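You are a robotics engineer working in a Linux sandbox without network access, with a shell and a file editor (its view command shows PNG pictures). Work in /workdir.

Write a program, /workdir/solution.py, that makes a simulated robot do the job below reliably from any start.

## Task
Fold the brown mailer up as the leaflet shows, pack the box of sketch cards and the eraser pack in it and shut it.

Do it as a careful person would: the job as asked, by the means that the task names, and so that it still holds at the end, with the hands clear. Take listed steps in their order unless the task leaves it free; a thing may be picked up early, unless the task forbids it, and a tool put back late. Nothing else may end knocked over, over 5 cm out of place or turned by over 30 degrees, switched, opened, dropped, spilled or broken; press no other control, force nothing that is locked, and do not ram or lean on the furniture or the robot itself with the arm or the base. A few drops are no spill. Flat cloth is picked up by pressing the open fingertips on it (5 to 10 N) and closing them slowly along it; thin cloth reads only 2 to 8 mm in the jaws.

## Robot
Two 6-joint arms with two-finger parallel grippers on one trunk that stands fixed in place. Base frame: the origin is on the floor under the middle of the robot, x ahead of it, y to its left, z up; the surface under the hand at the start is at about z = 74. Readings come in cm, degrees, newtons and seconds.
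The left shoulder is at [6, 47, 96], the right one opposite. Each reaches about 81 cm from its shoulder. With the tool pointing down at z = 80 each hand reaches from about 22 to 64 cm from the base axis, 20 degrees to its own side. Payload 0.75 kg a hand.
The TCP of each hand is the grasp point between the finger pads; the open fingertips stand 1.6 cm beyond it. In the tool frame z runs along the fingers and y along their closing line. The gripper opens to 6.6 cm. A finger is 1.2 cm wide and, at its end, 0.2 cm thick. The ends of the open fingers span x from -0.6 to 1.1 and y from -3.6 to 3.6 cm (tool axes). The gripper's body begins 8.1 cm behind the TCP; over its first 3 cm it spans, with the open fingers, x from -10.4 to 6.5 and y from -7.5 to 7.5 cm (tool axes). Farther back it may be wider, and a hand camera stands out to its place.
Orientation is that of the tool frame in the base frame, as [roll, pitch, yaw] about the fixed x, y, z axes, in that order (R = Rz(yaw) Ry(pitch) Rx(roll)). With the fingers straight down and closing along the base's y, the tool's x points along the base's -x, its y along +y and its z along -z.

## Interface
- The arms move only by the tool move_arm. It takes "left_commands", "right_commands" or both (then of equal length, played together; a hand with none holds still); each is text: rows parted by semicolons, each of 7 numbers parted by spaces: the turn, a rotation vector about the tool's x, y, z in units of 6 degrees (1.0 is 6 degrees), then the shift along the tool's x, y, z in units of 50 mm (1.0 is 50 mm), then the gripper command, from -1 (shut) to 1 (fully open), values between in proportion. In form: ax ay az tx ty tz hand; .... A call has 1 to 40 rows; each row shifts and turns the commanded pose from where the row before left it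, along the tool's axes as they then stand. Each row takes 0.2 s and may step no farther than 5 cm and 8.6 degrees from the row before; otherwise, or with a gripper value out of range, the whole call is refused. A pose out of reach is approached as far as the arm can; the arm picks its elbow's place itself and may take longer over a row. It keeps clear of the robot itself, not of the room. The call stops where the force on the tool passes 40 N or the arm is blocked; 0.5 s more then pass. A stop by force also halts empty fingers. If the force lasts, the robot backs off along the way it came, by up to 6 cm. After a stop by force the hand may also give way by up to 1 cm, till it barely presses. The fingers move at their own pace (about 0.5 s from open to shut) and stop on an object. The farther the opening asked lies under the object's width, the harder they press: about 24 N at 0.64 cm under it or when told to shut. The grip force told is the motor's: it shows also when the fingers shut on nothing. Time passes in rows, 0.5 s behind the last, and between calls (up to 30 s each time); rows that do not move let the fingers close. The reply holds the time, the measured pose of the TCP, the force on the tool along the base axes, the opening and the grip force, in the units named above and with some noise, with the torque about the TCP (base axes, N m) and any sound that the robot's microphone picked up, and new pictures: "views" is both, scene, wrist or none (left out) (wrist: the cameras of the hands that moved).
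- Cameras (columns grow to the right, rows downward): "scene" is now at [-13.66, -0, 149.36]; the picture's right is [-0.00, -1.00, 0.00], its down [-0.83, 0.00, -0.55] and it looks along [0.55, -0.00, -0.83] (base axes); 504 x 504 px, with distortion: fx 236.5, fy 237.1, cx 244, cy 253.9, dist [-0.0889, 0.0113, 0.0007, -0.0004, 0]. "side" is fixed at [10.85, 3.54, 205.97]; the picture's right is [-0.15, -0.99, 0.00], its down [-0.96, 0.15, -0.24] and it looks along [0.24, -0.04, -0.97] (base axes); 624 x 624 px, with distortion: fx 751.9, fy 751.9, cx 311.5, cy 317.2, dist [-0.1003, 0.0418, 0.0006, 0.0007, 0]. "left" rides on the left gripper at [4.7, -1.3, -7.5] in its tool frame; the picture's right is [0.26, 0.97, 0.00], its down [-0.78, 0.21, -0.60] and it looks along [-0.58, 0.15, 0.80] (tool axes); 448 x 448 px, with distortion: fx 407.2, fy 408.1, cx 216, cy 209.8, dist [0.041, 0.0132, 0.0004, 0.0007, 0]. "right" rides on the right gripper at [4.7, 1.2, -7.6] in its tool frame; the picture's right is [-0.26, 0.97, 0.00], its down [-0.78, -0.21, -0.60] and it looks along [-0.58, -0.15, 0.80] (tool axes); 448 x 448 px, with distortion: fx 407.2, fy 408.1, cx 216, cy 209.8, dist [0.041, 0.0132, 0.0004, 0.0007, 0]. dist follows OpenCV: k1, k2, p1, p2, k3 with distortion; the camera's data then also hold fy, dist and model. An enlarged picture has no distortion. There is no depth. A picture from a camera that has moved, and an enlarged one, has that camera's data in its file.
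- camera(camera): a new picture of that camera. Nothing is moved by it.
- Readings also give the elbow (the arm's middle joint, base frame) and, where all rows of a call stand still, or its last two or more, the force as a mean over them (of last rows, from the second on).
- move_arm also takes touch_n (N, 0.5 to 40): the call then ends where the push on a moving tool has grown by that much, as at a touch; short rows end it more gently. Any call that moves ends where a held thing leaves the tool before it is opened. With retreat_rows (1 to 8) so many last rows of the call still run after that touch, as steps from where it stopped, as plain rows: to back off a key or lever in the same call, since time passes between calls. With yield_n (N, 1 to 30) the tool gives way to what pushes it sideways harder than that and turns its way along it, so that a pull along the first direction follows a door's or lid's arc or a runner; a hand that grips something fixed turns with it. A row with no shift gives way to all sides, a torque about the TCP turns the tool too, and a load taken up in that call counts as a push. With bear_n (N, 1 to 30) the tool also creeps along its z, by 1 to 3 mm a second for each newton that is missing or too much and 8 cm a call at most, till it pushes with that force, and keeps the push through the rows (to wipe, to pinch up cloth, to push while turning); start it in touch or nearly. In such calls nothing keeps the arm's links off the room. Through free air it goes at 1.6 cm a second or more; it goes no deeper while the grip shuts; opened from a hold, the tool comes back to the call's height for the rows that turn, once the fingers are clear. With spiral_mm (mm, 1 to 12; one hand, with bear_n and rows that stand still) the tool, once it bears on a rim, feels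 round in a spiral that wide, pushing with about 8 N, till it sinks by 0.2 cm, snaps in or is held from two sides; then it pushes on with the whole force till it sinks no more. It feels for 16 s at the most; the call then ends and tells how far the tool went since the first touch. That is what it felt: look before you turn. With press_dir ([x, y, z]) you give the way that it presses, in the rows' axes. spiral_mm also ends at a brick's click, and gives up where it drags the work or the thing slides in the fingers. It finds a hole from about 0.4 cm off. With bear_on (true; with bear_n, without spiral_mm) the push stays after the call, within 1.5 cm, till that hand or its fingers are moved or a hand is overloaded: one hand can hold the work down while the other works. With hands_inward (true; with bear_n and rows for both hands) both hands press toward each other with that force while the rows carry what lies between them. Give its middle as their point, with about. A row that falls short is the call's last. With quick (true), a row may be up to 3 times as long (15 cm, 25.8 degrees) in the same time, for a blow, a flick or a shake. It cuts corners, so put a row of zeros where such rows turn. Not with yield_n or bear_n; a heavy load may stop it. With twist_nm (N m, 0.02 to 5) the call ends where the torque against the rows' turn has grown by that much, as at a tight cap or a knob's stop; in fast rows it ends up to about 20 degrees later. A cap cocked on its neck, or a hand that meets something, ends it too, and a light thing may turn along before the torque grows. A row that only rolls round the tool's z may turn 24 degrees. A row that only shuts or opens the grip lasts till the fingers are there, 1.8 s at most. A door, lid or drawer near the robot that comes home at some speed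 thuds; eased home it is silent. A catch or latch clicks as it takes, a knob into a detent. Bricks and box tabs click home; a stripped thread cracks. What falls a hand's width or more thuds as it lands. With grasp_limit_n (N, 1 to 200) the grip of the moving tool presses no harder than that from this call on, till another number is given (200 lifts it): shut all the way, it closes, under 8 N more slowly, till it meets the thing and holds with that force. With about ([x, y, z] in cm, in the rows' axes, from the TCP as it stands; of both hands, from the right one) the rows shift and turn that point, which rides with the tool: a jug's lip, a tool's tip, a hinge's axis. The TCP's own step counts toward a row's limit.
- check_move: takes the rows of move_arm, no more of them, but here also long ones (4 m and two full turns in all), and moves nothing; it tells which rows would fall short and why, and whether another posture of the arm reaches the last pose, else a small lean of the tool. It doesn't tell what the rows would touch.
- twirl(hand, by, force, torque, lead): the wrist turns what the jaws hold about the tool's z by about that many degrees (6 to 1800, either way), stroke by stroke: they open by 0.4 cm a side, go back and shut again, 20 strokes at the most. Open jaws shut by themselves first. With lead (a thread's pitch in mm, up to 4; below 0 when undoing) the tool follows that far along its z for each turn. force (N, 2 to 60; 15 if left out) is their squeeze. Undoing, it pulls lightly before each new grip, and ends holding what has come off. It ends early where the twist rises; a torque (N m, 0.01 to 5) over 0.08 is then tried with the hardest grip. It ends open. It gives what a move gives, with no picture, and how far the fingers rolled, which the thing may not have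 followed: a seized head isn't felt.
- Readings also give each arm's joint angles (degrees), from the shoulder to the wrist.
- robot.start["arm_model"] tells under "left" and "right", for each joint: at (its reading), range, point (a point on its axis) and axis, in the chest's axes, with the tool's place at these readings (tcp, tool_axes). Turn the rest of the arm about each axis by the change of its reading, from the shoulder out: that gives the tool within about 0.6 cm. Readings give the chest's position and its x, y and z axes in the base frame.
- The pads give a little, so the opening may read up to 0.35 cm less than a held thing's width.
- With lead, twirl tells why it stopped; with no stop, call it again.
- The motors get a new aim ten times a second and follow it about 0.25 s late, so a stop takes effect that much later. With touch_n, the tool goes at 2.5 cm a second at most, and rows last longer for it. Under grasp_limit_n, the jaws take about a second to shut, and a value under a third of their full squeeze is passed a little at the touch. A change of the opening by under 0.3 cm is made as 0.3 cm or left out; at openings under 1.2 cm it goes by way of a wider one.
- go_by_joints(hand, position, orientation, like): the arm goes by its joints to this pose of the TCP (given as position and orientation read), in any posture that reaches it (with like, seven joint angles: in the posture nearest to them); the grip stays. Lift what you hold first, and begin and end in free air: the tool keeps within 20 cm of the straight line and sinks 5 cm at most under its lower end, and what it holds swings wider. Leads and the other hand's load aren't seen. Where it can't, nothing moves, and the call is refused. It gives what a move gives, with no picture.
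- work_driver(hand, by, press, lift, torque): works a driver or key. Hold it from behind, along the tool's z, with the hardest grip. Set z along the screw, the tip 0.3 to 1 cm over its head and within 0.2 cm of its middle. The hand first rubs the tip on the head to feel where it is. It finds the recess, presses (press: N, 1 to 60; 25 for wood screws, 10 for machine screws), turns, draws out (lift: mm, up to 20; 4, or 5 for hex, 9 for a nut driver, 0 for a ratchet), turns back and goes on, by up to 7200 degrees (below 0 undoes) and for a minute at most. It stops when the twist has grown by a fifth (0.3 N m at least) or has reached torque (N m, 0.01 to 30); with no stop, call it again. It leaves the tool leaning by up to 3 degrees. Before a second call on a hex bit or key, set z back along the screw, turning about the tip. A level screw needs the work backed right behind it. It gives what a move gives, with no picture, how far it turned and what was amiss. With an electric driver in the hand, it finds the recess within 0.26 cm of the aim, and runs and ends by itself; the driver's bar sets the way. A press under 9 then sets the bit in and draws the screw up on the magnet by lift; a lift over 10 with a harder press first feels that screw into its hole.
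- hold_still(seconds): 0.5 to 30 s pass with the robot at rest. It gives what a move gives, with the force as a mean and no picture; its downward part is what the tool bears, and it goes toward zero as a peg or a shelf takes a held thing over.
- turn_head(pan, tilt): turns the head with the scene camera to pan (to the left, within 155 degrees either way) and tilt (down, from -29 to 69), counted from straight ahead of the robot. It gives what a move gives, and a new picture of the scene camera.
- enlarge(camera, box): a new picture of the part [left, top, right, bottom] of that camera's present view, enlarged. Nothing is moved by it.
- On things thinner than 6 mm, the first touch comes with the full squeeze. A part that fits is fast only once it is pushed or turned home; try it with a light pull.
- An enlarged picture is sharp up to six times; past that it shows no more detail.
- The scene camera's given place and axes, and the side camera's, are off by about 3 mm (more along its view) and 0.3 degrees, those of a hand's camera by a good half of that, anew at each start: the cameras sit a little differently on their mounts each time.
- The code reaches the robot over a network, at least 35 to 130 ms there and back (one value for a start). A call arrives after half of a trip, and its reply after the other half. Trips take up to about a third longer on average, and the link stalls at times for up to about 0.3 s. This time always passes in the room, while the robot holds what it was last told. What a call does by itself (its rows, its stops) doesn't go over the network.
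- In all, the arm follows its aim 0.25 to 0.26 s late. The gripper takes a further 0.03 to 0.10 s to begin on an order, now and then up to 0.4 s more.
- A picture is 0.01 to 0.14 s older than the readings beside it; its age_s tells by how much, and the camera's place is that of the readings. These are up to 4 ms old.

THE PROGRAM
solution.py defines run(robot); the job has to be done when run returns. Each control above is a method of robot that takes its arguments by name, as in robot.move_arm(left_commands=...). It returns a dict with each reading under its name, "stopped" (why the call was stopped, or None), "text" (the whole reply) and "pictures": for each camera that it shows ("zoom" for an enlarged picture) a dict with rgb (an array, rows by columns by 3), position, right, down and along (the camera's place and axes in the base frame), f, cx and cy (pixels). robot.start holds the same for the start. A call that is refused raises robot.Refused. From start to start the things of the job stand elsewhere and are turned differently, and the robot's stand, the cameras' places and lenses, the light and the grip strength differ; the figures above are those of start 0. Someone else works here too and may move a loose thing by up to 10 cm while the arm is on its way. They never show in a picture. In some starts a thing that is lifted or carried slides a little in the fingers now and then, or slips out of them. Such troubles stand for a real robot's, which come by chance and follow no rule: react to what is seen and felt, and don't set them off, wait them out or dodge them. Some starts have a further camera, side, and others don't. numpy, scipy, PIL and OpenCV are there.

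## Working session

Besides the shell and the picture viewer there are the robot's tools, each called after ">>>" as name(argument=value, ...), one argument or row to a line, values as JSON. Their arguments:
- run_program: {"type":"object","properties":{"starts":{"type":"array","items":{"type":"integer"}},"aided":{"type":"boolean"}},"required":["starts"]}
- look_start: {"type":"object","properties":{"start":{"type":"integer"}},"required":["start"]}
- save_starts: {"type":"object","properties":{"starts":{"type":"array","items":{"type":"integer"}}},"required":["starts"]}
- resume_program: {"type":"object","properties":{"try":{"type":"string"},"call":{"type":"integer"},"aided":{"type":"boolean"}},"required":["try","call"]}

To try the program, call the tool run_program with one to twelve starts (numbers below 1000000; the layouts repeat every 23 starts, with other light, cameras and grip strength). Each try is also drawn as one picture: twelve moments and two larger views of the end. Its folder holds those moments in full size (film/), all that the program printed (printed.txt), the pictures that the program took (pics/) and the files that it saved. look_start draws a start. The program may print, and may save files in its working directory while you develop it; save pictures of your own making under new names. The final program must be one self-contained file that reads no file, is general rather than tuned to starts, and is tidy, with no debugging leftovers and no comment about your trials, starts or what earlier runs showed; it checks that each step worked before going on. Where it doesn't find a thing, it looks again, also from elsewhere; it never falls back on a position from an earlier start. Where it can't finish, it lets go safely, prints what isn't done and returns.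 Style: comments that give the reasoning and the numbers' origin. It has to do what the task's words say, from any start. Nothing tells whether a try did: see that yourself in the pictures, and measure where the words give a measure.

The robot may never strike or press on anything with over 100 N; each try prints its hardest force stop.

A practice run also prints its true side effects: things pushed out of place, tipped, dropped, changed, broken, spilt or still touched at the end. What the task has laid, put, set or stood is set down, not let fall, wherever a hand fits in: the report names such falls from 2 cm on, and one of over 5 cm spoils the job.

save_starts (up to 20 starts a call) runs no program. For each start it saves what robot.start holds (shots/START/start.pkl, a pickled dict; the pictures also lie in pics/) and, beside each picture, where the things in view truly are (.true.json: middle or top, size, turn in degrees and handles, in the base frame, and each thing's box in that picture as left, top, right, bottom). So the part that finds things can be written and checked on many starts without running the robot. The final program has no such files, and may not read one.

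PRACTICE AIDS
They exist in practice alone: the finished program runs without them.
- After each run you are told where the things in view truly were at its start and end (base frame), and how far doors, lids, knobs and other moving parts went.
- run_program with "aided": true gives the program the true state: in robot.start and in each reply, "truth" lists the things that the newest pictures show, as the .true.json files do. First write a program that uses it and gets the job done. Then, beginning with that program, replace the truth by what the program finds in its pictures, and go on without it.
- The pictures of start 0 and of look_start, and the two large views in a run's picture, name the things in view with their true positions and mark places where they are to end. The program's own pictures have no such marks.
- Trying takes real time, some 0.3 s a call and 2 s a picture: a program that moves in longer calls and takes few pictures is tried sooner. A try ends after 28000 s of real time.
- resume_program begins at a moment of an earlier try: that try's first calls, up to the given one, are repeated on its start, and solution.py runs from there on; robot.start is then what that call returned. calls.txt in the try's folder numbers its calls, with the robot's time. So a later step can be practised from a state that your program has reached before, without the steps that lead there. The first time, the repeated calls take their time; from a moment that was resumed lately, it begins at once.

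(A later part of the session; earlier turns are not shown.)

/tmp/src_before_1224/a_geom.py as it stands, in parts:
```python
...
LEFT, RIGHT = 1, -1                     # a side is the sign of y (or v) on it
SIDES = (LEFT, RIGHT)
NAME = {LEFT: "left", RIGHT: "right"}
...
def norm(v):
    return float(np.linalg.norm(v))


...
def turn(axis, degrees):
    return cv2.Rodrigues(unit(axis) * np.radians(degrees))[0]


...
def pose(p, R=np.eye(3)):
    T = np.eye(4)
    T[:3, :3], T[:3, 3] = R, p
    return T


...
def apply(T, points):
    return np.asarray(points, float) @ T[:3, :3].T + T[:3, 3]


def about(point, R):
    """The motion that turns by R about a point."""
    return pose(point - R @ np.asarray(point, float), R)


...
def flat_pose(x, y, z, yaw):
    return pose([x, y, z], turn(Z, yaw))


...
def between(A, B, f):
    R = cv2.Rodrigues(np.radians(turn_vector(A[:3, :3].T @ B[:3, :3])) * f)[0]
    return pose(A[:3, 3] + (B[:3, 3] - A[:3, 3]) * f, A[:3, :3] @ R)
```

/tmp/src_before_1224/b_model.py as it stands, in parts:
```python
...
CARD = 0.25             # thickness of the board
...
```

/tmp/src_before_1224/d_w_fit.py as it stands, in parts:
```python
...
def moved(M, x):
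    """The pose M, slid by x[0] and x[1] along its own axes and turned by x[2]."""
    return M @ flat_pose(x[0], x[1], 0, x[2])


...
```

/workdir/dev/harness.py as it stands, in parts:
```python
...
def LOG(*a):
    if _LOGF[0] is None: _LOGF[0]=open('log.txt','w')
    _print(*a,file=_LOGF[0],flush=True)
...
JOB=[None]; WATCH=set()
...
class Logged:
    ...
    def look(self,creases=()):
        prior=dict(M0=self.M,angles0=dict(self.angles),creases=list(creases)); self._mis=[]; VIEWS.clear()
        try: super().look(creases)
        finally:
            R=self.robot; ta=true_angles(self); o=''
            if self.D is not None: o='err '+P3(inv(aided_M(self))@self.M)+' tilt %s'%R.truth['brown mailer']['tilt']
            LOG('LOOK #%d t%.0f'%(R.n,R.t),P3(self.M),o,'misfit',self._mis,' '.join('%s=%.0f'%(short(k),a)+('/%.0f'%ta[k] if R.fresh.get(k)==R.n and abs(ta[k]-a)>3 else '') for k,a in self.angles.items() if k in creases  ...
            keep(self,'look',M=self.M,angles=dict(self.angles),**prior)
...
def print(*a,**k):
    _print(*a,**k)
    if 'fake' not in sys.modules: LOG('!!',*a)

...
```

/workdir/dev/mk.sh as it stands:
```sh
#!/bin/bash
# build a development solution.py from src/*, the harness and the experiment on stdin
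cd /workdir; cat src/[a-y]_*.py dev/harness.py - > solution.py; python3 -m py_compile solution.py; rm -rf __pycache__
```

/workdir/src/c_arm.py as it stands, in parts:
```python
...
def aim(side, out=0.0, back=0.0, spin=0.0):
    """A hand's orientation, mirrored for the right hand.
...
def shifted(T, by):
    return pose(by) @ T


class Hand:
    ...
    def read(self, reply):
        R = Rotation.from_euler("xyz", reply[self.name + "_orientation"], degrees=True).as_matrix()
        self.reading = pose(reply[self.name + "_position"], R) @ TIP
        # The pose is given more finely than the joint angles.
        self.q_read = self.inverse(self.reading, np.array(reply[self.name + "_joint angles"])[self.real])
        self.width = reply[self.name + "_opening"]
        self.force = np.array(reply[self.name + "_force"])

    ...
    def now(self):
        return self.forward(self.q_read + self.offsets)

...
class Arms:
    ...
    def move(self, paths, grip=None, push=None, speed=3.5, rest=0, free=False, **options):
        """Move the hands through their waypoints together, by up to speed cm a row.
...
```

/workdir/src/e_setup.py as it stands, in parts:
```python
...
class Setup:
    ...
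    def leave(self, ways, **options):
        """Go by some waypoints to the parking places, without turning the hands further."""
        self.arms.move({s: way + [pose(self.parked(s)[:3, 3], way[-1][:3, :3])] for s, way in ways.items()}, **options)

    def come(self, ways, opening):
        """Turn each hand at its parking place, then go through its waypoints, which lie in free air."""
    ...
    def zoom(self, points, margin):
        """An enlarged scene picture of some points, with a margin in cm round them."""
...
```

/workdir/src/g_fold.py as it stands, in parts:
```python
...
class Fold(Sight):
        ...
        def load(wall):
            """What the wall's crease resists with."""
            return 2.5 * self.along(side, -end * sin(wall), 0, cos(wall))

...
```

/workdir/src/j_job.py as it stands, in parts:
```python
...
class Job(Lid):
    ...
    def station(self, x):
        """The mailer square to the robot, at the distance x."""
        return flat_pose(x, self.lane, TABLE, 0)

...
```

```bash
cd /workdir; grep -vE "leave|come" runs/088*/log.txt | cut -c1-170 | sed -n 1,60p
```

```text
  #65 drag2:2301<run | l 4.0 13.0 0.0 lag 0.0 0.0 0.2 F -3 0 16 o0.00 | r 3.9 -13.0 0.3 lag 0.1 -0.0 -0.0 F -0 -1 15 o0.00
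  #66 drag2:2304<run | l -4.1 13.6 0.1 lag -0.5 -1.5 0.2 F 7 1 6 o0.00 | r 6.9 -10.4 0.3 lag 1.7 0.1 -0.0 F -10 -12 24 o0.00
  #67 drag2:2308<run | l -4.5 12.6 0.1 lag -0.5 -2.0 0.1 F 5 3 7 o0.00 | r 8.0 -10.1 0.3 lag 2.0 -0.2 -0.0 F -10 -5 21 o0.00
  #68 drag2:2308<run | l -4.5 12.0 0.1 lag -0.5 -2.0 0.2 F -3 5 12 o0.00 | r 8.8 -10.2 0.3 lag 1.6 -0.3 -0.0 F -5 4 12 o0.00
LOOK #70 t138 (36.20 -5.06 -8.8) err (0.00 0.03 -0.2) tilt 0 misfit [1.5] 
RESULT {'N': 12, 'mu': 0.0, 'out': 18, 'back': 0} left want [-7.85  3.52] got [-3.7   3.19] right want [ 5.27 -0.03] got [ 5.43 -0.05]
  #73 drag2:2301<run | l 3.8 13.3 0.1 lag 0.2 -0.3 0.2 F -1 1 12 o0.00 | r 3.8 -12.8 0.3 lag 0.2 -0.2 -0.0 F -1 1 14 o0.00
  #74 drag2:2304<run | l 4.7 13.1 0.0 lag 0.5 -0.3 0.2 F -10 7 16 o0.00 | r 4.4 -12.9 0.3 lag 1.1 -0.3 -0.0 F -9 -3 17 o0.00
  #75 drag2:2308<run | l 5.1 13.1 0.0 lag 0.3 -0.3 0.2 F -9 6 15 o0.00 | r 5.0 -12.9 0.3 lag 1.4 -0.4 -0.0 F -14 -8 22 o0.00
  #76 drag2:2308<run | l 5.2 13.2 0.0 lag 0.1 -0.3 0.2 F 2 -0 7 o0.00 | r 5.3 -12.8 0.3 lag 1.5 -0.5 -0.0 F -13 -6 23 o0.00
LOOK #78 t152 (37.51 -5.43 -8.5) err (-0.03 0.02 -0.1) tilt 0 misfit [4.8] 
RESULT {'N': 9, 'mu': 0.0, 'out': 18, 'back': 0} left want [ 1.12 -0.35] got [ 1.25 -0.34] right want [ 1.48 -0.41] got [ 1.36 -0.36]
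  #81 drag2:2301<run | l 4.1 13.0 0.1 lag -0.1 0.0 0.2 F -0 1 8 o0.00 | r 3.9 -13.2 0.3 lag 0.1 0.2 -0.0 F -3 -4 14 o0.00
  #82 drag2:2304<run | l -0.9 13.4 0.1 lag -0.5 -0.5 0.2 F 5 -2 3 o0.00 | r 2.9 -13.2 0.3 lag -0.5 0.3 -0.0 F 4 2 2 o0.00
  #83 drag2:2308<run | l -1.2 13.4 0.1 lag -0.7 -1.0 0.2 F 6 0 4 o0.00 | r 2.6 -13.2 0.3 lag -0.8 0.5 -0.1 F 7 1 3 o0.00
  #84 drag2:2308<run | l -1.3 12.8 0.1 lag -0.8 -1.0 0.2 F -3 8 10 o0.00 | r 2.2 -13.1 0.3 lag -0.7 0.5 -0.1 F 6 0 3 o0.00
LOOK #86 t166 (35.24 -5.32 -4.4) err (-0.07 0.02 -0.2) tilt 0 misfit [5.3] 
RESULT {'N': 7, 'mu': 0.0, 'out': 18, 'back': 0} left want [-5.4   0.67] got [-3.17  0.51] right want [-1.53  0.38] got [-1.3   0.29]
  #89 drag2:2301<run | l 3.7 13.1 0.1 lag 0.3 -0.1 0.2 F -4 3 13 o0.00 | r 3.8 -12.8 0.3 lag 0.2 -0.2 -0.0 F -4 -2 18 o0.00
  #90 drag2:2304<run | l 6.2 12.4 0.0 lag 0.9 0.3 0.2 F -10 6 16 o0.00 | r 4.4 -12.8 0.3 lag 1.0 -0.4 -0.0 F -9 -3 18 o0.00
  #91 drag2:2308<run | l 6.6 12.5 0.0 lag 1.0 0.7 0.2 F -8 1 12 o0.00 | r 5.0 -12.7 0.2 lag 1.3 -0.7 0.0 F -13 -5 23 o0.00
  #92 drag2:2308<run | l 6.6 12.5 0.1 lag 1.1 1.0 0.2 F 1 -5 5 o0.00 | r 5.1 -12.7 0.3 lag 1.5 -1.0 -0.0 F -11 0 19 o0.00
LOOK #94 t180 (36.76 -5.33 -5.4) err (-0.06 0.04 -0.1) tilt 0 misfit [1.5] 
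RESULT {'N': 9, 'mu': 0.0, 'out': 18, 'back': 0} left want [ 3.04 -0.52] got [ 1.75 -0.1 ] right want [ 1.42 -0.34] got [ 1.28 -0.06]
  #97 drag2:2301<run | l 3.7 12.9 0.0 lag 0.3 0.1 0.2 F -2 1 14 o0.00 | r 3.8 -13.0 0.3 lag 0.2 0.0 -0.0 F -5 -2 19 o0.00
  #98 drag2:2304<run | l 0.7 13.5 0.1 lag -0.7 -0.6 0.2 F 6 -4 5 o0.00 | r 3.1 -13.3 0.3 lag -0.6 0.3 -0.0 F 5 4 5 o0.00
  #99 drag2:2308<run | l 0.1 13.4 0.1 lag -1.1 -1.2 0.2 F 6 -1 7 o0.00 | r 2.5 -13.4 0.3 lag -0.9 0.7 -0.1 F 5 2 5 o0.00
  #100 drag2:2308<run | l 0.1 13.4 0.1 lag -1.5 -1.8 0.2 F -2 11 15 o0.00 | r 2.5 -13.4 0.3 lag -1.1 1.1 -0.0 F 1 -8 12 o0.00
LOOK #102 t195 (35.03 -5.57 -3.0) err (-0.03 0.00 -0.2) tilt 0 misfit [5.3] 
RESULT {'N': 12, 'mu': 0.0, 'out': 18, 'back': 0} left want [-3.98  0.26] got [-2.27 -0.03] right want [-1.51  0.15] got [-1.17 -0.12]
  #105 drag2:2301<run | l 3.7 13.1 0.0 lag 0.3 -0.1 0.2 F -5 4 15 o0.00 | r 4.0 -13.2 0.3 lag 0.0 0.2 -0.0 F -4 -4 19 o0.00
  #106 drag2:2304<run | l 6.6 12.5 0.0 lag 1.0 0.3 0.2 F -10 5 14 o0.00 | r 4.5 -13.0 0.3 lag 0.8 -0.1 -0.0 F -9 -6 18 o0.00
  #107 drag2:2308<run | l 7.2 12.6 0.0 lag 1.1 0.5 0.2 F -7 2 11 o0.00 | r 5.0 -13.0 0.3 lag 1.0 -0.4 -0.0 F -11 -3 18 o0.00
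  #108 drag2:2308<run | l 7.2 12.7 0.1 lag 1.2 0.8 0.2 F -0 -5 4 o0.00 | r 5.1 -12.9 0.3 lag 1.2 -0.7 -0.0 F -9 -2 18 o0.00
LOOK #110 t209 (36.77 -5.29 -5.3) err (0.01 0.03 -0.2) tilt 0 misfit [1.2] 
RESULT {'N': 9, 'mu': 0.0, 'out': 18, 'back': 0} left want [ 3.56 -0.38] got [2.24 0.08] right want [ 1.31 -0.17] got [1.2  0.16]
  #113 drag2:2301<run | l 3.9 13.1 0.1 lag 0.1 -0.1 0.2 F 1 -1 7 o0.00 | r 4.1 -13.0 0.3 lag -0.1 0.0 -0.0 F -1 -1 12 o0.00
  #114 drag2:2304<run | l -0.4 12.9 0.1 lag 0.5 -0.1 0.1 F 7 -1 4 o0.00 | r 2.2 -13.1 0.3 lag 0.2 0.0 -0.1 F 5 0 6 o0.00
  #115 drag2:2308<run | l -0.4 12.9 0.0 lag 0.9 -0.1 0.2 F -6 8 15 o0.00 | r 2.3 -13.1 0.3 lag 0.5 0.0 -0.0 F -4 -5 15 o0.00
  #116 drag2:2308<run | l -0.3 12.8 0.1 lag 1.2 -0.0 0.2 F -8 8 16 o0.00 | r 2.3 -13.1 0.3 lag 0.8 -0.0 -0.0 F -5 -5 14 o0.00
LOOK #118 t224 (34.21 -5.28 -1.7) err (0.02 0.05 -0.1) tilt 0 misfit [0.9] 
RESULT {'N': 7, 'mu': 0.6, 'out': 18, 'back': 0} left want [-3.95  0.22] got [-3.35  0.31] right want [-1.55  0.1 ] got [-1.72  0.21]
  #121 drag2:2301<run | l 3.7 13.1 0.1 lag 0.3 -0.1 0.2 F -5 6 16 o0.00 | r 4.1 -12.8 0.3 lag -0.1 -0.2 -0.0 F 0 2 11 o0.00
  #122 drag2:2304<run | l 7.8 12.1 0.0 lag 0.9 0.3 0.2 F -9 6 15 o0.00 | r 5.0 -13.1 0.3 lag 0.9 -0.4 -0.0 F -9 -3 17 o0.00
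  #123 drag2:2308<run | l 8.3 12.2 0.1 lag 1.1 0.6 0.2 F -7 2 11 o0.00 | r 5.6 -13.0 0.3 lag 1.3 -0.7 -0.0 F -10 -2 17 o0.00
  #124 drag2:2308<run | l 8.3 12.2 0.0 lag 1.1 0.9 0.2 F -0 -6 8 o0.00 | r 5.8 -13.0 0.3 lag 1.4 -1.0 -0.0 F -11 -1 18 o0.00
LOOK #126 t238 (36.65 -5.42 -5.0) err (-0.00 0.03 -0.1) tilt 0 misfit [4.7] 
RESULT {'N': 9, 'mu': 0.0, 'out': 18, 'back': 0} left want [ 4.67 -0.77] got [ 3.17 -0.41] right want [ 1.83 -0.53] got [ 1.67 -0.32]
  #129 drag2:2301<run | l 3.8 13.0 0.0 lag 0.2 -0.0 0.2 F 0 -1 16 o0.00 | r 4.0 -13.0 0.3 lag 0.0 -0.0 -0.0 F 0 -1 19 o0.00
  #130 drag2:2304<run | l -0.3 13.0 0.1 lag 0.5 -0.0 0.2 F 7 -1 8 o0.00 | r 2.1 -13.0 0.3 lag 0.3 0.0 -0.1 F 9 -1 10 o0.00
  #131 drag2:2308<run | l -0.3 13.0 0.0 lag 0.8 -0.1 0.2 F -2 8 18 o0.00 | r 2.1 -12.9 0.3 lag 0.7 0.1 -0.0 F -2 -10 23 o0.00
  #132 drag2:2308<run | l -0.3 13.0 0.0 lag 1.1 -0.1 0.2 F -5 11 21 o0.00 | r 2.2 -12.9 0.3 lag 1.0 0.1 -0.0 F -5 -12 26 o0.00
LOOK #134 t253 (34.10 -5.36 -1.2) err (0.03 -0.02 0.0) tilt 0 misfit [3.4] 
RESULT {'N': 12, 'mu': 0.6, 'out': 18, 'back': 0} left want [-3.77  0.32] got [-3.39  0.38] right want [-1.5   0.22] got [-1.67  0.28]
  #137 drag2:2301<run | l 4.1 13.1 0.1 lag -0.1 -0.1 0.2 F 0 -0 11 o0.00 | r 4.1 -12.9 0.3 lag -0.1 -0.1 -0.0 F 0 1 11 o0.00
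  #138 drag2:2304<run | l 7.8 12.2 0.0 lag 1.1 0.2 0.2 F -9 5 13 o0.00 | r 5.0 -13.1 0.3 lag 0.8 -0.4 -0.0 F -9 -2 13 o0.00
  #139 drag2:2308<run | l 8.9 12.1 0.0 lag 1.2 0.5 0.2 F -8 2 11 o0.00 | r 5.8 -13.1 0.3 lag 1.0 -0.6 -0.0 F -11 -3 17 o0.00
  #140 drag2:2308<run | l 9.0 12.4 0.1 lag 1.2 0.6 0.2 F 2 -6 3 o0.00 | r 5.8 -13.1 0.3 lag 1.1 -0.9 -0.0 F -5 2 14 o0.00
LOOK #142 t267 (36.65 -5.37 -5.1) err (0.02 0.01 -0.0) tilt 0 misfit [4.7] 
RESULT {'N': 9, 'mu': 0.0, 'out': 18, 'back': 0} left want [ 4.9  -0.74] got [ 3.42 -0.34] right want [ 1.82 -0.49] got [ 1.65 -0.24]
```

```bash
cd /workdir; cat > /tmp/dragJ.py <<'EOF'
class J(Logged,Job):
    def drag2(self, goal, lo=7, hi=7, mu=0.0, out=18, back=0, u=4):
        def spot(s): return pose([u, s * 13, CARD], aim(s, out, back, 0))
        track = [between(self.M, goal, f) for f in (0, 0.25, 0.5, 0.75, 1)]
        ways = {s: [pose((M @ spot(s))[:3, 3], spot(s)[:3, :3]) for M in track] for s in SIDES}
        above = {s: 8*Z for s in SIDES}
        d={s:ways[s][-1][:3,3]-ways[s][0][:3,3] for s in SIDES}
        N={s:lo+(hi-lo)*norm(d[s])/max(map(norm,d.values())) for s in SIDES}
        self.come({s: [shifted(ways[s][0], above[s]), shifted(ways[s][0], above[s] / 8)] for s in SIDES}, 0)
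        self.arms.move({s: ways[s][:1] * 2 for s in SIDES}, push={s: [0 * Z, -N[s] * Z] for s in SIDES}, speed=0.5)
        ends = {s: ways[s][-1][:3, 3] - self.arms[s].lag for s in SIDES}
        self.arms.move({s: ways[s][1:] for s in SIDES}, push={s:N[s]*(mu*d[s]/max(1,norm(d[s]))-Z) for s in SIDES}, speed=0.8)
        for _ in range(2):
            miss = {s: np.clip(ends[s] - self.arms[s].now[:3, 3], -1.5, 1.5) * [1, 1, 0] for s in SIDES}
            if max(map(norm, miss.values())) > 0.3:
                self.arms.move({s: shifted(self.arms[s].goal, miss[s]) for s in SIDES}, speed=0.3)
        slack = {s: shifted(self.arms[s].goal, -self.arms[s].lag * [1, 1, 0]) for s in SIDES}
        self.leave({s: [T, T, shifted(T, above[s] / 8), shifted(T, above[s])] for s, T in slack.items()},
                   push={s: [-N[s] * Z, 0 * Z] for s in SIDES})
        before=self.M; self.M = goal; self.look()
        LOG('RESULT',lo,hi,mu,u,' '.join('%s want %s got %s'%(NAME[s],d[s][:2],(self.M@spot(s))[:2,3]-(before@spot(s))[:2,3]) for s in SIDES))
def run(robot):
    job=load(robot,J,'087_start96','s2'); JOB[0]=job
    job.drag2(job.station(34),lo=4,hi=11,mu=.5)
    for k in (dict(),dict(mu=.5),dict(lo=4,hi=11),dict(lo=4,hi=11,mu=.5),dict(lo=3,hi=9,mu=.4),dict(lo=4,hi=11,mu=.5,u=0)):
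        job.drag2(flat_pose(36,-5.5,74,-9),**k)
        job.drag2(job.station(34),**k)
    job.drag2(flat_pose(36,-5.5,74,-30),lo=4,hi=11,mu=.5)
    job.drag2(job.station(34),mu=.5)
EOF
dev/mk.sh < /tmp/dragJ.py
```

```text
(no output)
```

>>> resume_program(
  try="087_start96",
  call=62,
  aided=true,
)

```text
start 96: the program ran to its end; ended at 317 s after 105 calls; force stops 0; side effects: none; picture: runs/089_start96/film.png
truly, at the start (base frame, cm): brown mailer middle [35.9, -5.5, 74.1], turned -121.0 degrees; box of sketch cards middle [50.4, -34.3, 74.9], turned 160.0 degrees; brown mailer inside top [36.2, -5.7, 74.3], turned -121.0 degrees; eraser pack middle [63.7, 12.1, 74.9], turned 114.0 degrees; pencil ledge middle [31.5, 58.0, 75.1], turned -90.0 degrees; easel base middle [45.5, 60.0, 75.0], turned -90.0 degrees; cross rail middle [37.5, 84.5, 76.2], turned -90.0 degrees; easel side middle [52.5, 80.5, 82.1], turned -90.0 degrees; cross rail middle [42.5, 84.5, 76.2], turned -90.0 degrees; brown mailer right back ear middle [37.2, -19.8, 74.1], turned to 0.0 degrees (shut 90.0, open 0.0); slotted rack middle [47.5, 84.5, 74.9], turned -90.0 degrees; brown mailer right outer wall middle [29.8, -15.8, 74.1], turned to -0.0 degrees (shut 90.0, open 0.0); brown mailer right wall top middle [28.3, -18.4, 74.1], turned to 0.0 degrees (shut 90.0, open 0.0); brown mailer right lid wing middle [45.4, -22.9, 74.1], turned to 0.0 degrees (shut 90.0, open 0.0); brown mailer right inner wall middle [26.8, -20.9, 74.1], turned to 0.0 degrees (shut 90.0, open 0.0); brown mailer back wall middle [43.3, -9.9, 74.1], turned to -0.0 degrees (shut 90.0, open 0.0)
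truly, at the end (base frame, cm): brown mailer middle [35.1, -5.3, 74.2], turned -97.0 degrees; box of sketch cards middle [49.6, -43.9, 74.9], turned 154.0 degrees; brown mailer inside top [35.5, -5.3, 74.3], turned -97.0 degrees; eraser pack middle [28.6, 27.1, 74.9], turned 79.0 degrees; stump cup middle [39.0, 36.0, 77.0], turned -80.0 degrees; brown mailer right inner wall middle [32.8, -23.0, 74.2], turned to -0.0 degrees (shut 90.0, open 0.0); brown mailer right wall top middle [33.2, -20.1, 74.2], turned to 0.3 degrees (shut 90.0, open 0.0); brown mailer right outer wall middle [33.6, -17.2, 74.1], turned to -0.0 degrees (shut 90.0, open 0.0); board clip middle [50.8, 29.5, 77.9], turned -90.0 degrees; brown mailer right front ear middle [25.3, -15.7, 74.2], turned to 0.0 degrees (shut 90.0, open 0.0); brown mailer right back ear middle [42.0, -17.8, 74.2], turned to 0.0 degrees (shut 90.0, open 0.0); board clip middle [50.8, 37.5, 77.9], turned -90.0 degrees; drawing board middle [58.0, 33.5, 82.2], turned -90.0 degrees; brown mailer left inner wall middle [37.4, 12.5, 74.2], turned to -0.0 degrees (shut 90.0, open 0.0); brown mailer left wall top middle [37.1, 9.6, 74.2], turned to 0.3 degrees (shut 90.0, open 0.0); board holder middle [54.0, 33.5, 76.0], turned -90.0 degrees
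truly, parts that move: brown mailer right back ear turns from 90 (shut) to 0 (open) degrees: 0 at the start, 0 to 0 on the way, 0 at the end; brown mailer right outer wall turns from 90 (shut) to 0 (open) degrees: -0 at the start, -0 to -0 on the way, -0 at the end; brown mailer right wall top turns from 90 (shut) to 0 (open) degrees: 0 at the start, 0 to 0.3 on the way, 0.3 at the end; brown mailer right lid wing turns from 90 (shut) to 0 (open) degrees: 0 at the start, 0 to 0 on the way, 0 at the end; brown mailer right inner wall turns from 90 (shut) to 0 (open) degrees: 0 at the start, 0 to 0 on the way, -0 at the end; brown mailer back wall turns from 90 (shut) to 0 (open) degrees: -0 at the start, -0 to -0 on the way, 0 at the end; brown mailer left front ear turns from 90 (shut) to 0 (open) degrees: -0 at the start, -0 to -0 on the way, 0 at the end; brown mailer right front ear turns from 90 (shut) to 0 (open) degrees: -0 at the start, -0 to -0 on the way, 0 at the end
```

```bash
cd /workdir; grep -E "RESULT|!!" runs/089*/log.txt
```

```text
RESULT 4 11 0.5 4 left want [-7.85  3.52] got [-5.85  3.48] right want [ 5.27 -0.03] got [4.64 0.07]
RESULT 7 7 0.0 4 left want [ 1.98 -0.75] got [ 1.33 -0.59] right want [ 0.54 -0.56] got [ 0.23 -0.46]
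RESULT 7 7 0.0 4 left want [-3.33  0.63] got [-0.39  0.3 ] right want [0.4  0.36] got [0.33 0.2 ]
RESULT 7 7 0.5 4 left want [ 1.04 -0.45] got [ 1.02 -0.63] right want [-0.01 -0.31] got [-0.04 -0.49]
RESULT 7 7 0.5 4 left want [-3.96  0.96] got [-1.84  0.65] right want [0.11 0.64] got [-0.16  0.44]
RESULT 4 11 0.0 4 left want [ 1.87 -0.48] got [ 1.77 -0.66] right want [ 0.18 -0.27] got [ 0.22 -0.47]
RESULT 4 11 0.0 4 left want [-3.89  0.97] got [-1.53  0.72] right want [0.05 0.67] got [0.18 0.51]
RESULT 4 11 0.5 4 left want [ 1.63 -0.54] got [ 1.65 -0.28] right want [-0.22 -0.31] got [ 0.05 -0.09]
RESULT 4 11 0.5 4 left want [-4.    0.53] got [-0.65  0.11] right want [-0.18  0.25] got [-0.05  0.03]
RESULT 3 9 0.4 4 left want [ 0.63 -0.37] got [ 0.43 -0.24] right want [-0.22 -0.25] got [ 0.01 -0.18]
RESULT 3 9 0.4 4 left want [-3.79  0.65] got [-0.68  0.22] right want [-0.15  0.4 ] got [0.15 0.11]
RESULT 4 11 0.5 0 left want [ 0.91 -0.16] got [ 0.8  -0.18] right want [-0.35  0.01] got [-0.26 -0.04]
RESULT 4 11 0.5 0 left want [-3.93  0.18] got [-0.98  0.17] right want [-0.06 -0.11] got [0.01 0.04]
RESULT 4 11 0.5 4 left want [ 5.04 -3.29] got [ 4.27 -2.69] right want [-5.08  0.03] got [-4.05 -0.31]
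RESULT 7 7 0.5 4 left want [-7.19  3.14] got [-4.52  3.07] right want [4.   0.61] got [3.49 0.74]
```

```bash
cd /workdir; ls runs/089_start96/pics | tail -8; ls runs/089_start96/film; grep -vE "leave|come" runs/089*/log.txt | cut -c1-170 | sed -n 40,75p
```

```text
187_zoom.json
187_zoom.png
193_zoom.json
193_zoom.png
196_zoom.json
196_zoom.png
201_zoom.json
201_zoom.png
00_120s.png
01_134s.png
02_142s.png
03_158s.png
04_168s.png
05_192s.png
06_204s.png
07_228s.png
08_244s.png
09_271s.png
10_288s.png
11_317s.png
  #118 drag2:2309<run | l 6.1 12.9 0.1 lag -0.9 -0.9 0.2 F -8 6 12 o0.00 | r 3.7 -13.6 0.3 lag -0.0 0.1 -0.1 F 5 5 1 o0.00
LOOK #120 t228 (36.14 -5.30 -8.5) err (-0.02 0.01 -0.2) tilt 0 misfit [1.3] 
RESULT 4 11 0.5 4 left want [ 1.63 -0.54] got [ 1.65 -0.28] right want [-0.22 -0.31] got [ 0.05 -0.09]
  #123 drag2:2303<run | l 3.9 13.1 0.0 lag 0.1 -0.1 0.2 F -6 4 17 o0.00 | r 3.8 -12.9 0.3 lag 0.2 -0.1 -0.0 F -1 -1 7 o0.00
  #124 drag2:2305<run | l -0.2 13.0 0.1 lag 0.2 -0.0 0.1 F 8 -1 8 o0.00 | r 3.8 -12.8 0.3 lag 0.0 0.1 -0.1 F 0 -2 10 o0.00
LOOK #126 t240 (35.78 -5.32 -7.1) err (-0.06 -0.00 -0.2) tilt 0 misfit [1.7] 
RESULT 4 11 0.5 4 left want [-4.    0.53] got [-0.65  0.11] right want [-0.18  0.25] got [-0.05  0.03]
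  #129 drag2:2303<run | l 4.0 12.9 0.0 lag -0.0 0.1 0.2 F 2 -1 11 o0.00 | r 3.9 -13.2 0.3 lag 0.1 0.2 -0.0 F -2 -1 9 o0.00
  #130 drag2:2305<run | l 4.5 12.8 0.1 lag 0.1 -0.0 0.2 F -7 3 8 o0.00 | r 3.8 -13.4 0.3 lag -0.0 0.1 -0.1 F 4 3 1 o0.00
LOOK #132 t251 (36.01 -5.47 -8.1) err (0.01 0.00 -0.2) tilt 0 misfit [1.7] 
RESULT 3 9 0.4 4 left want [ 0.63 -0.37] got [ 0.43 -0.24] right want [-0.22 -0.25] got [ 0.01 -0.18]
  #135 drag2:2303<run | l 4.1 13.1 0.0 lag -0.1 -0.1 0.2 F -1 -0 10 o0.00 | r 3.9 -12.7 0.2 lag 0.1 -0.3 0.0 F 1 2 11 o0.00
  #136 drag2:2305<run | l 0.0 13.4 0.1 lag 0.1 -0.2 0.2 F 6 -2 4 o0.00 | r 3.9 -12.6 0.3 lag -0.1 0.0 -0.0 F -4 -6 10 o0.00
  #137 drag2:2309<run | l -0.0 13.3 0.0 lag 0.4 -0.3 0.2 F -3 8 14 o0.00 | r 3.9 -12.6 0.3 lag -0.3 0.3 -0.0 F -4 -7 11 o0.00
  #138 drag2:2309<run | l -0.0 13.4 0.0 lag 0.6 -0.4 0.2 F -7 10 16 o0.00 | r 3.9 -12.6 0.3 lag -0.5 0.5 -0.0 F -3 -7 9 o0.00
LOOK #140 t265 (35.72 -5.43 -6.2) err (0.08 0.01 -0.0) tilt 0 misfit [1.3] 
RESULT 3 9 0.4 4 left want [-3.79  0.65] got [-0.68  0.22] right want [-0.15  0.4 ] got [0.15 0.11]
  #143 drag2:2303<run | l 0.0 13.3 0.1 lag -0.0 -0.3 0.2 F -1 2 15 o0.00 | r 0.2 -13.0 0.3 lag -0.2 -0.0 -0.0 F -0 -0 12 o0.00
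  #144 drag2:2305<run | l 1.0 13.3 0.1 lag -0.1 -0.3 0.2 F -7 1 11 o0.00 | r -0.2 -13.1 0.3 lag -0.1 0.1 -0.1 F 4 4 2 o0.00
LOOK #146 t276 (35.99 -5.53 -8.6) err (0.04 0.04 -0.1) tilt 0 misfit [4.2] 
RESULT 4 11 0.5 0 left want [ 0.91 -0.16] got [ 0.8  -0.18] right want [-0.35  0.01] got [-0.26 -0.04]
  #149 drag2:2303<run | l -0.2 12.9 0.1 lag 0.2 0.1 0.2 F 2 -3 12 o0.00 | r -0.3 -13.1 0.3 lag 0.3 0.1 -0.0 F -3 -3 12 o0.00
  #150 drag2:2305<run | l -4.3 12.7 0.1 lag 0.4 -0.1 0.1 F 7 -2 5 o0.00 | r -0.2 -13.2 0.3 lag 0.2 0.0 -0.0 F -0 2 4 o0.00
LOOK #152 t288 (35.51 -5.43 -6.3) err (-0.02 -0.00 -0.1) tilt 0 misfit [1.6] 
RESULT 4 11 0.5 0 left want [-3.93  0.18] got [-0.98  0.17] right want [-0.06 -0.11] got [0.01 0.04]
  #155 drag2:2303<run | l 3.8 13.2 0.0 lag 0.2 -0.2 0.2 F -6 5 18 o0.00 | r 4.0 -13.0 0.3 lag -0.0 -0.0 -0.0 F 1 2 13 o0.00
  #156 drag2:2305<run | l 9.7 10.9 0.0 lag -0.3 -0.6 0.2 F -9 5 11 o0.00 | r -1.0 -13.7 0.3 lag -0.0 0.2 -0.1 F 7 1 7 o0.00
  #157 drag2:2309<run | l 9.7 10.8 0.0 lag -0.9 -0.9 0.2 F 4 -2 5 o0.00 | r -1.1 -13.7 0.3 lag 0.1 0.4 -0.0 F -0 -8 20 o0.00
  #158 drag2:2309<run | l 9.7 10.9 0.1 lag -1.4 -1.2 0.2 F 7 -4 4 o0.00 | r -1.1 -13.7 0.3 lag 0.2 0.6 -0.0 F -1 -10 21 o0.00
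LOOK #160 t303 (35.98 -5.65 -25.5) err (0.01 0.04 -0.1) tilt 0 misfit [1.4] 
RESULT 4 11 0.5 4 left want [ 5.04 -3.29] got [ 4.27 -2.69] right want [-5.08  0.03] got [-4.05 -0.31]
  #163 drag2:2303<run | l 3.7 13.0 0.0 lag 0.3 0.0 0.2 F -7 1 12 o0.00 | r 4.0 -13.4 0.3 lag -0.0 0.4 -0.0 F -0 -5 15 o0.00
  #164 drag2:2305<run | l -3.9 13.0 0.1 lag 0.0 -0.2 0.1 F 7 -2 3 o0.00 | r 7.3 -10.8 0.3 lag 0.0 0.1 -0.0 F -6 -8 13 o0.00
  #165 drag2:2309<run | l -4.0 12.9 0.1 lag -0.1 -0.5 0.2 F 7 0 5 o0.00 | r 7.4 -10.8 0.3 lag 0.0 -0.1 -0.1 F -0 3 2 o0.00
LOOK #167 t317 (35.11 -4.98 -7.0) err (0.04 0.02 -0.3) tilt 0 misfit [4.6] 
RESULT 7 7 0.5 4 left want [-7.19  3.14] got [-4.52  3.07] right want [4.   0.61] got [3.49 0.74]
```

```bash
cd /workdir; python3 - <<'EOF'
s=open('/tmp/dragJ.py').read()
s=s.replace("out=18, back=0, u=4):","out=18, back=0, u=4, spin=0, grip=0, v=13, speed=.8):").replace("pose([u, s * 13, CARD], aim(s, out, back, 0))","pose([u, s * v, CARD], aim(s, out, back, spin))").replace("for s in SIDES}, 0)\n","for s in SIDES}, grip)\n").replace("speed=0.8)","speed=speed)").replace("LOG('RESULT',lo,hi,mu,u,","LOG('RESULT',lo,hi,mu,dict(u=u,v=v,out=out,back=back,spin=spin,grip=grip,speed=speed),")
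s=s[:s.index('def run')]+'''def run(robot):
    job=load(robot,J,'087_start96','s2'); JOB[0]=job
    job.drag2(job.station(34),mu=.5,spin=90)
    for k in (dict(spin=90),dict(spin=-90),dict(spin=90,grip=3),dict(out=0,grip=3),dict(out=10,back=20),dict(out=10,back=-20),dict(v=18),dict(speed=.2)):
        job.drag2(flat_pose(36,-5.5,74,-9),mu=.5)
        job.drag2(job.station(34),mu=.5,**k)
'''
open('/tmp/dragJ.py','w').write(s)
EOF
dev/mk.sh < /tmp/dragJ.py
```

```text
(no output)
```

>>> resume_program(
  try="087_start96",
  call=62,
  aided=true,
)

```text
start 96: the program ran to its end; ended at 365 s after 120 calls; force stops 0; side effects: none; picture: runs/090_start96/film.png
truly, at the start (base frame, cm): brown mailer middle [35.9, -5.5, 74.1], turned -121.0 degrees; box of sketch cards middle [50.4, -34.3, 74.9], turned 160.0 degrees; brown mailer inside top [36.2, -5.7, 74.3], turned -121.0 degrees; eraser pack middle [63.7, 12.1, 74.9], turned 114.0 degrees; pencil ledge middle [31.5, 58.0, 75.1], turned -90.0 degrees; easel base middle [45.5, 60.0, 75.0], turned -90.0 degrees; cross rail middle [37.5, 84.5, 76.2], turned -90.0 degrees; easel side middle [52.5, 80.5, 82.1], turned -90.0 degrees; cross rail middle [42.5, 84.5, 76.2], turned -90.0 degrees; brown mailer right back ear middle [37.2, -19.8, 74.1], turned to 0.0 degrees (shut 90.0, open 0.0); slotted rack middle [47.5, 84.5, 74.9], turned -90.0 degrees; brown mailer right outer wall middle [29.8, -15.8, 74.1], turned to -0.0 degrees (shut 90.0, open 0.0); brown mailer right wall top middle [28.3, -18.4, 74.1], turned to 0.0 degrees (shut 90.0, open 0.0); brown mailer right lid wing middle [45.4, -22.9, 74.1], turned to 0.0 degrees (shut 90.0, open 0.0); brown mailer right inner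 wall middle [26.8, -20.9, 74.1], turned to 0.0 degrees (shut 90.0, open 0.0); brown mailer back wall middle [43.3, -9.9, 74.1], turned to -0.0 degrees (shut 90.0, open 0.0)
truly, at the end (base frame, cm): brown mailer middle [35.6, -5.7, 74.2], turned -96.0 degrees; box of sketch cards middle [49.6, -43.9, 74.9], turned 154.0 degrees; brown mailer inside top [36.0, -5.7, 74.3], turned -96.0 degrees; eraser pack middle [28.6, 27.1, 74.9], turned 79.0 degrees; stump cup middle [39.0, 36.0, 77.0], turned -80.0 degrees; brown mailer right inner wall middle [33.6, -23.5, 74.2], turned to 0.1 degrees (shut 90.0, open 0.0); brown mailer right wall top middle [33.9, -20.6, 74.2], turned to 0.3 degrees (shut 90.0, open 0.0); brown mailer right outer wall middle [34.3, -17.6, 74.2], turned to -0.0 degrees (shut 90.0, open 0.0); board clip middle [50.8, 29.5, 77.9], turned -90.0 degrees; brown mailer right front ear middle [25.9, -16.2, 74.2], turned to 0.0 degrees (shut 90.0, open 0.0); brown mailer right back ear middle [42.7, -18.1, 74.2], turned to 0.0 degrees (shut 90.0, open 0.0); board clip middle [50.8, 37.5, 77.9], turned -90.0 degrees; drawing board middle [58.0, 33.5, 82.2], turned -90.0 degrees; brown mailer left inner wall middle [37.6, 12.1, 74.2], turned to 0.1 degrees (shut 90.0, open 0.0); brown mailer left wall top middle [37.3, 9.2, 74.2], turned to 0.3 degrees (shut 90.0, open 0.0); brown mailer left front ear middle [28.5, 6.8, 74.2], turned to 0.0 degrees (shut 90.0, open 0.0)
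truly, parts that move: brown mailer right back ear turns from 90 (shut) to 0 (open) degrees: 0 at the start, 0 to 0 on the way, 0 at the end; brown mailer right outer wall turns from 90 (shut) to 0 (open) degrees: -0 at the start, -0.1 to -0 on the way, -0 at the end; brown mailer right wall top turns from 90 (shut) to 0 (open) degrees: 0 at the start, -0.1 to 0.5 on the way, 0.3 at the end; brown mailer right lid wing turns from 90 (shut) to 0 (open) degrees: 0 at the start, 0 to 0 on the way, 0 at the end; brown mailer right inner wall turns from 90 (shut) to 0 (open) degrees: 0 at the start, 0 to 0.1 on the way, 0.1 at the end; brown mailer back wall turns from 90 (shut) to 0 (open) degrees: -0 at the start, -0 to -0 on the way, 0 at the end; brown mailer left front ear turns from 90 (shut) to 0 (open) degrees: -0 at the start, -0 to -0 on the way, 0 at the end; brown mailer right front ear turns from 90 (shut) to 0 (open) degrees: -0 at the start, -0 to -0 on the way, 0 at the end
```

```bash
cd /workdir; grep -E "RESULT|!!" runs/090*/log.txt
```

```text
RESULT 7 7 0.5 {'u': 4, 'v': 13, 'out': 18, 'back': 0, 'spin': 90, 'grip': 0, 'speed': 0.8} left want [-7.85  3.52] got [-5.29  3.28] right want [ 5.27 -0.03] got [ 4.81 -0.1 ]
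RESULT 7 7 0.5 {'u': 4, 'v': 13, 'out': 18, 'back': 0, 'spin': 0, 'grip': 0, 'speed': 0.8} left want [ 1.43 -0.55] got [ 1.01 -0.4 ] right want [ 0.37 -0.4 ] got [ 0.25 -0.3 ]
RESULT 7 7 0.5 {'u': 4, 'v': 13, 'out': 18, 'back': 0, 'spin': 90, 'grip': 0, 'speed': 0.8} left want [-3.57  0.64] got [-0.98  0.4 ] right want [0.21 0.36] got [0.08 0.27]
RESULT 7 7 0.5 {'u': 4, 'v': 13, 'out': 18, 'back': 0, 'spin': 0, 'grip': 0, 'speed': 0.8} left want [ 1.4  -0.55] got [ 1.01 -0.57] right want [ 0.05 -0.37] got [ 0.05 -0.45]
RESULT 7 7 0.5 {'u': 4, 'v': 13, 'out': 18, 'back': 0, 'spin': -90, 'grip': 0, 'speed': 0.8} left want [-3.6   0.81] got [-1.04  0.42] right want [0.09 0.55] got [0.07 0.28]
RESULT 7 7 0.5 {'u': 4, 'v': 13, 'out': 18, 'back': 0, 'spin': 0, 'grip': 0, 'speed': 0.8} left want [ 1.42 -0.39] got [ 0.86 -0.28] right want [-0.06 -0.2 ] got [ 0.01 -0.18]
RESULT 7 7 0.5 {'u': 4, 'v': 13, 'out': 18, 'back': 0, 'spin': 90, 'grip': 3, 'speed': 0.8} left want [-3.43  0.67] got [-0.89  0.68] right want [0.01 0.45] got [0.33 0.55]
RESULT 7 7 0.5 {'u': 4, 'v': 13, 'out': 18, 'back': 0, 'spin': 0, 'grip': 0, 'speed': 0.8} left want [ 1.45 -0.79] got [ 0.95 -0.4 ] right want [-0.4  -0.57] got [-0.22 -0.27]
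RESULT 7 7 0.5 {'u': 4, 'v': 13, 'out': 0, 'back': 0, 'spin': 0, 'grip': 3, 'speed': 0.8} left want [-3.49  0.39] got [-0.35  0.05] right want [-0.1   0.17] got [ 0.13 -0.01]
RESULT 7 7 0.5 {'u': 4, 'v': 13, 'out': 18, 'back': 0, 'spin': 0, 'grip': 0, 'speed': 0.8} left want [ 0.84 -0.44] got [ 0.62 -0.14] right want [-0.3  -0.28] got [-0.01 -0.06]
RESULT 7 7 0.5 {'u': 4, 'v': 13, 'out': 10, 'back': 20, 'spin': 0, 'grip': 0, 'speed': 0.8} left want [-3.77  0.49] got [-0.33  0.22] right want [-0.22  0.25] got [0.16 0.16]
RESULT 7 7 0.5 {'u': 4, 'v': 13, 'out': 18, 'back': 0, 'spin': 0, 'grip': 0, 'speed': 0.8} left want [ 0.55 -0.52] got [ 0.33 -0.26] right want [-0.46 -0.38] got [-0.17 -0.19]
RESULT 7 7 0.5 {'u': 4, 'v': 13, 'out': 10, 'back': -20, 'spin': 0, 'grip': 0, 'speed': 0.8} left want [-3.76  0.53] got [-0.32  0.23] right want [-0.21  0.28] got [0.22 0.16]
RESULT 7 7 0.5 {'u': 4, 'v': 13, 'out': 18, 'back': 0, 'spin': 0, 'grip': 0, 'speed': 0.8} left want [ 0.54 -0.49] got [ 0.28 -0.16] right want [-0.52 -0.34] got [-0.1  -0.12]
RESULT 7 7 0.5 {'u': 4, 'v': 18, 'out': 18, 'back': 0, 'spin': 0, 'grip': 0, 'speed': 0.8} left want [-4.38  0.5 ] got [-2.35  0.46] right want [0.32 0.2 ] got [0.27 0.21]
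RESULT 7 7 0.5 {'u': 4, 'v': 13, 'out': 18, 'back': 0, 'spin': 0, 'grip': 0, 'speed': 0.8} left want [ 2.24 -0.75] got [ 1.82 -0.67] right want [-0.33 -0.47] got [-0.17 -0.48]
RESULT 7 7 0.5 {'u': 4, 'v': 13, 'out': 18, 'back': 0, 'spin': 0, 'grip': 0, 'speed': 0.2} left want [-3.56  0.7 ] got [-0.71  0.32] right want [-0.07  0.47] got [0.06 0.23]
```

```bash
cd /workdir; ls runs/090_start96/pics | grep png | tail -12; python3 - <<'EOF'
import cv2,glob
fs=sorted(glob.glob('runs/090_start96/pics/*zoom.png'))
import numpy as np
ims=[cv2.imread(f) for f in fs[-2:]]
print([i.shape for i in ims])
cv2.imwrite('pics/m.png',np.hstack([cv2.resize(i,(700,700)) for i in ims]))
EOF
```

```text
171_zoom.png
177_zoom.png
179_zoom.png
183_zoom.png
186_zoom.png
191_zoom.png
193_zoom.png
200_zoom.png
202_zoom.png
209_zoom.png
211_zoom.png
217_zoom.png
[(504, 504, 3), (504, 504, 3)]
```

View /workdir/pics/m.png

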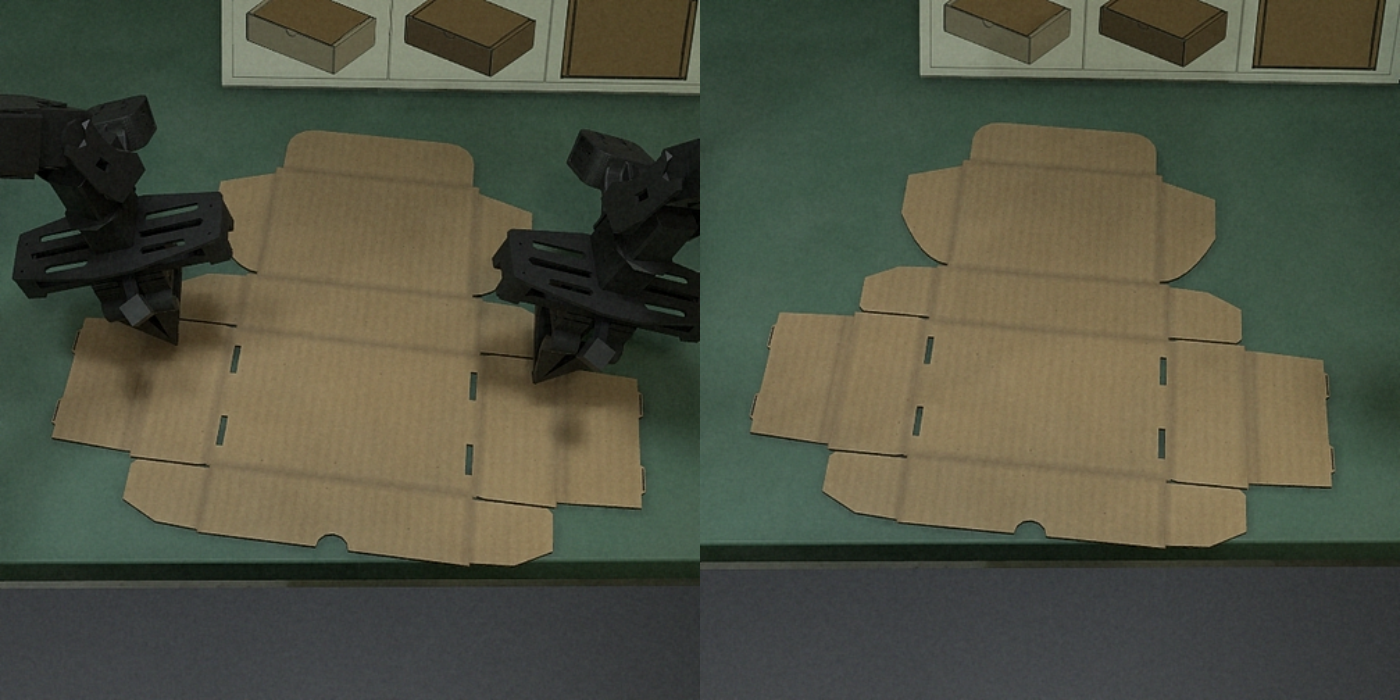

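```bash
cd /workdir; python3 - <<'EOF'
s=open('/tmp/dragJ.py').read()
s=s[:s.index('def run')]+'''def run(robot):
    job=load(robot,J,'087_start96','s2'); JOB[0]=job
    job.drag2(flat_pose(38.5,-4,74,-5),mu=.5)
    def pivot(s,a,**k):
        job.drag2(about(apply(job.M,[4,s*13,0]),turn(Z,a))@job.M,mu=.5,**k)
    for s,a in ((RIGHT,7),(LEFT,-7),(LEFT,7),(RIGHT,-7)): pivot(s,a)
    job.drag2(flat_pose(38.5,-4,74,0),mu=.5)
    for d in ((-3,0),(3,0),(0,3),(0,-3)): job.drag2(shifted(job.M,[*d,0]),mu=.5)
    for a in (-10,10): job.drag2(moved(job.M,[0,0,a]),mu=.5)
'''
open('/tmp/dragJ.py','w').write(s)
EOF
dev/mk.sh < /tmp/dragJ.py
```

```text
(no output)
```

>>> resume_program(
  try="087_start96",
  call=62,
  aided=true,
)

```text
start 96: the program ran to its end; ended at 273 s after 86 calls; force stops 0; side effects: none; picture: runs/091_start96/film.png
truly, at the start (base frame, cm): brown mailer middle [35.9, -5.5, 74.1], turned -121.0 degrees; box of sketch cards middle [50.4, -34.3, 74.9], turned 160.0 degrees; brown mailer inside top [36.2, -5.7, 74.3], turned -121.0 degrees; eraser pack middle [63.7, 12.1, 74.9], turned 114.0 degrees; pencil ledge middle [31.5, 58.0, 75.1], turned -90.0 degrees; easel base middle [45.5, 60.0, 75.0], turned -90.0 degrees; cross rail middle [37.5, 84.5, 76.2], turned -90.0 degrees; easel side middle [52.5, 80.5, 82.1], turned -90.0 degrees; cross rail middle [42.5, 84.5, 76.2], turned -90.0 degrees; brown mailer right back ear middle [37.2, -19.8, 74.1], turned to 0.0 degrees (shut 90.0, open 0.0); slotted rack middle [47.5, 84.5, 74.9], turned -90.0 degrees; brown mailer right outer wall middle [29.8, -15.8, 74.1], turned to -0.0 degrees (shut 90.0, open 0.0); brown mailer right wall top middle [28.3, -18.4,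 74.1], turned to 0.0 degrees (shut 90.0, open 0.0); brown mailer right lid wing middle [45.4, -22.9, 74.1], turned to 0.0 degrees (shut 90.0, open 0.0); brown mailer right inner wall middle [26.8, -20.9, 74.1], turned to 0.0 degrees (shut 90.0, open 0.0); brown mailer back wall middle [43.3, -9.9, 74.1], turned to -0.0 degrees (shut 90.0, open 0.0)
truly, at the end (base frame, cm): brown mailer middle [40.2, -4.0, 74.2], turned -93.0 degrees; box of sketch cards middle [49.6, -43.9, 74.9], turned 154.0 degrees; brown mailer inside top [40.6, -4.1, 74.3], turned -93.0 degrees; eraser pack middle [28.6, 27.1, 74.9], turned 79.0 degrees; stump cup middle [39.0, 36.0, 77.0], turned -80.0 degrees; brown mailer right inner wall middle [39.1, -21.9, 74.2], turned to -0.0 degrees (shut 90.0, open 0.0); brown mailer right wall top middle [39.3, -19.0, 74.2], turned to 0.4 degrees (shut 90.0, open 0.0); board clip middle [50.8, 29.5, 77.9], turned -90.0 degrees; brown mailer right front ear middle [31.1, -15.1, 74.2], turned to 0.0 degrees (shut 90.0, open 0.0); brown mailer right outer wall middle [39.5, -16.0, 74.2], turned to -0.0 degrees (shut 90.0, open 0.0); board clip middle [50.8, 37.5, 77.9], turned -90.0 degrees; drawing board middle [58.0, 33.5, 82.2], turned -90.0 degrees; brown mailer left inner wall middle [41.2, 13.8, 74.2], turned to -0.0 degrees (shut 90.0, open 0.0); brown mailer left wall top middle [41.0, 10.9, 74.2], turned to 0.2 degrees (shut 90.0, open 0.0); brown mailer right back ear middle [47.9, -16.1, 74.2], turned to 0.0 degrees (shut 90.0, open 0.0); brown mailer left front ear middle [32.4, 8.0, 74.2], turned to 0.0 degrees (shut 90.0, open 0.0)
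truly, parts that move: brown mailer right back ear turns from 90 (shut) to 0 (open) degrees: 0 at the start, 0 to 0 on the way, 0 at the end; brown mailer right outer wall turns from 90 (shut) to 0 (open) degrees: -0 at the start, -0 to -0 on the way, -0 at the end; brown mailer right wall top turns from 90 (shut) to 0 (open) degrees: 0 at the start, 0 to 0.4 on the way, 0.4 at the end; brown mailer right lid wing turns from 90 (shut) to 0 (open) degrees: 0 at the start, 0 to 0 on the way, 0 at the end; brown mailer right inner wall turns from 90 (shut) to 0 (open) degrees: 0 at the start, 0 to 0 on the way, -0 at the end; brown mailer back wall turns from 90 (shut) to 0 (open) degrees: -0 at the start, -0 to -0 on the way, 0 at the end; brown mailer left front ear turns from 90 (shut) to 0 (open) degrees: -0 at the start, -0 to -0 on the way, 0 at the end; brown mailer right front ear turns from 90 (shut) to 0 (open) degrees: -0 at the start, -0 to -0 on the way, 0 at the end
```

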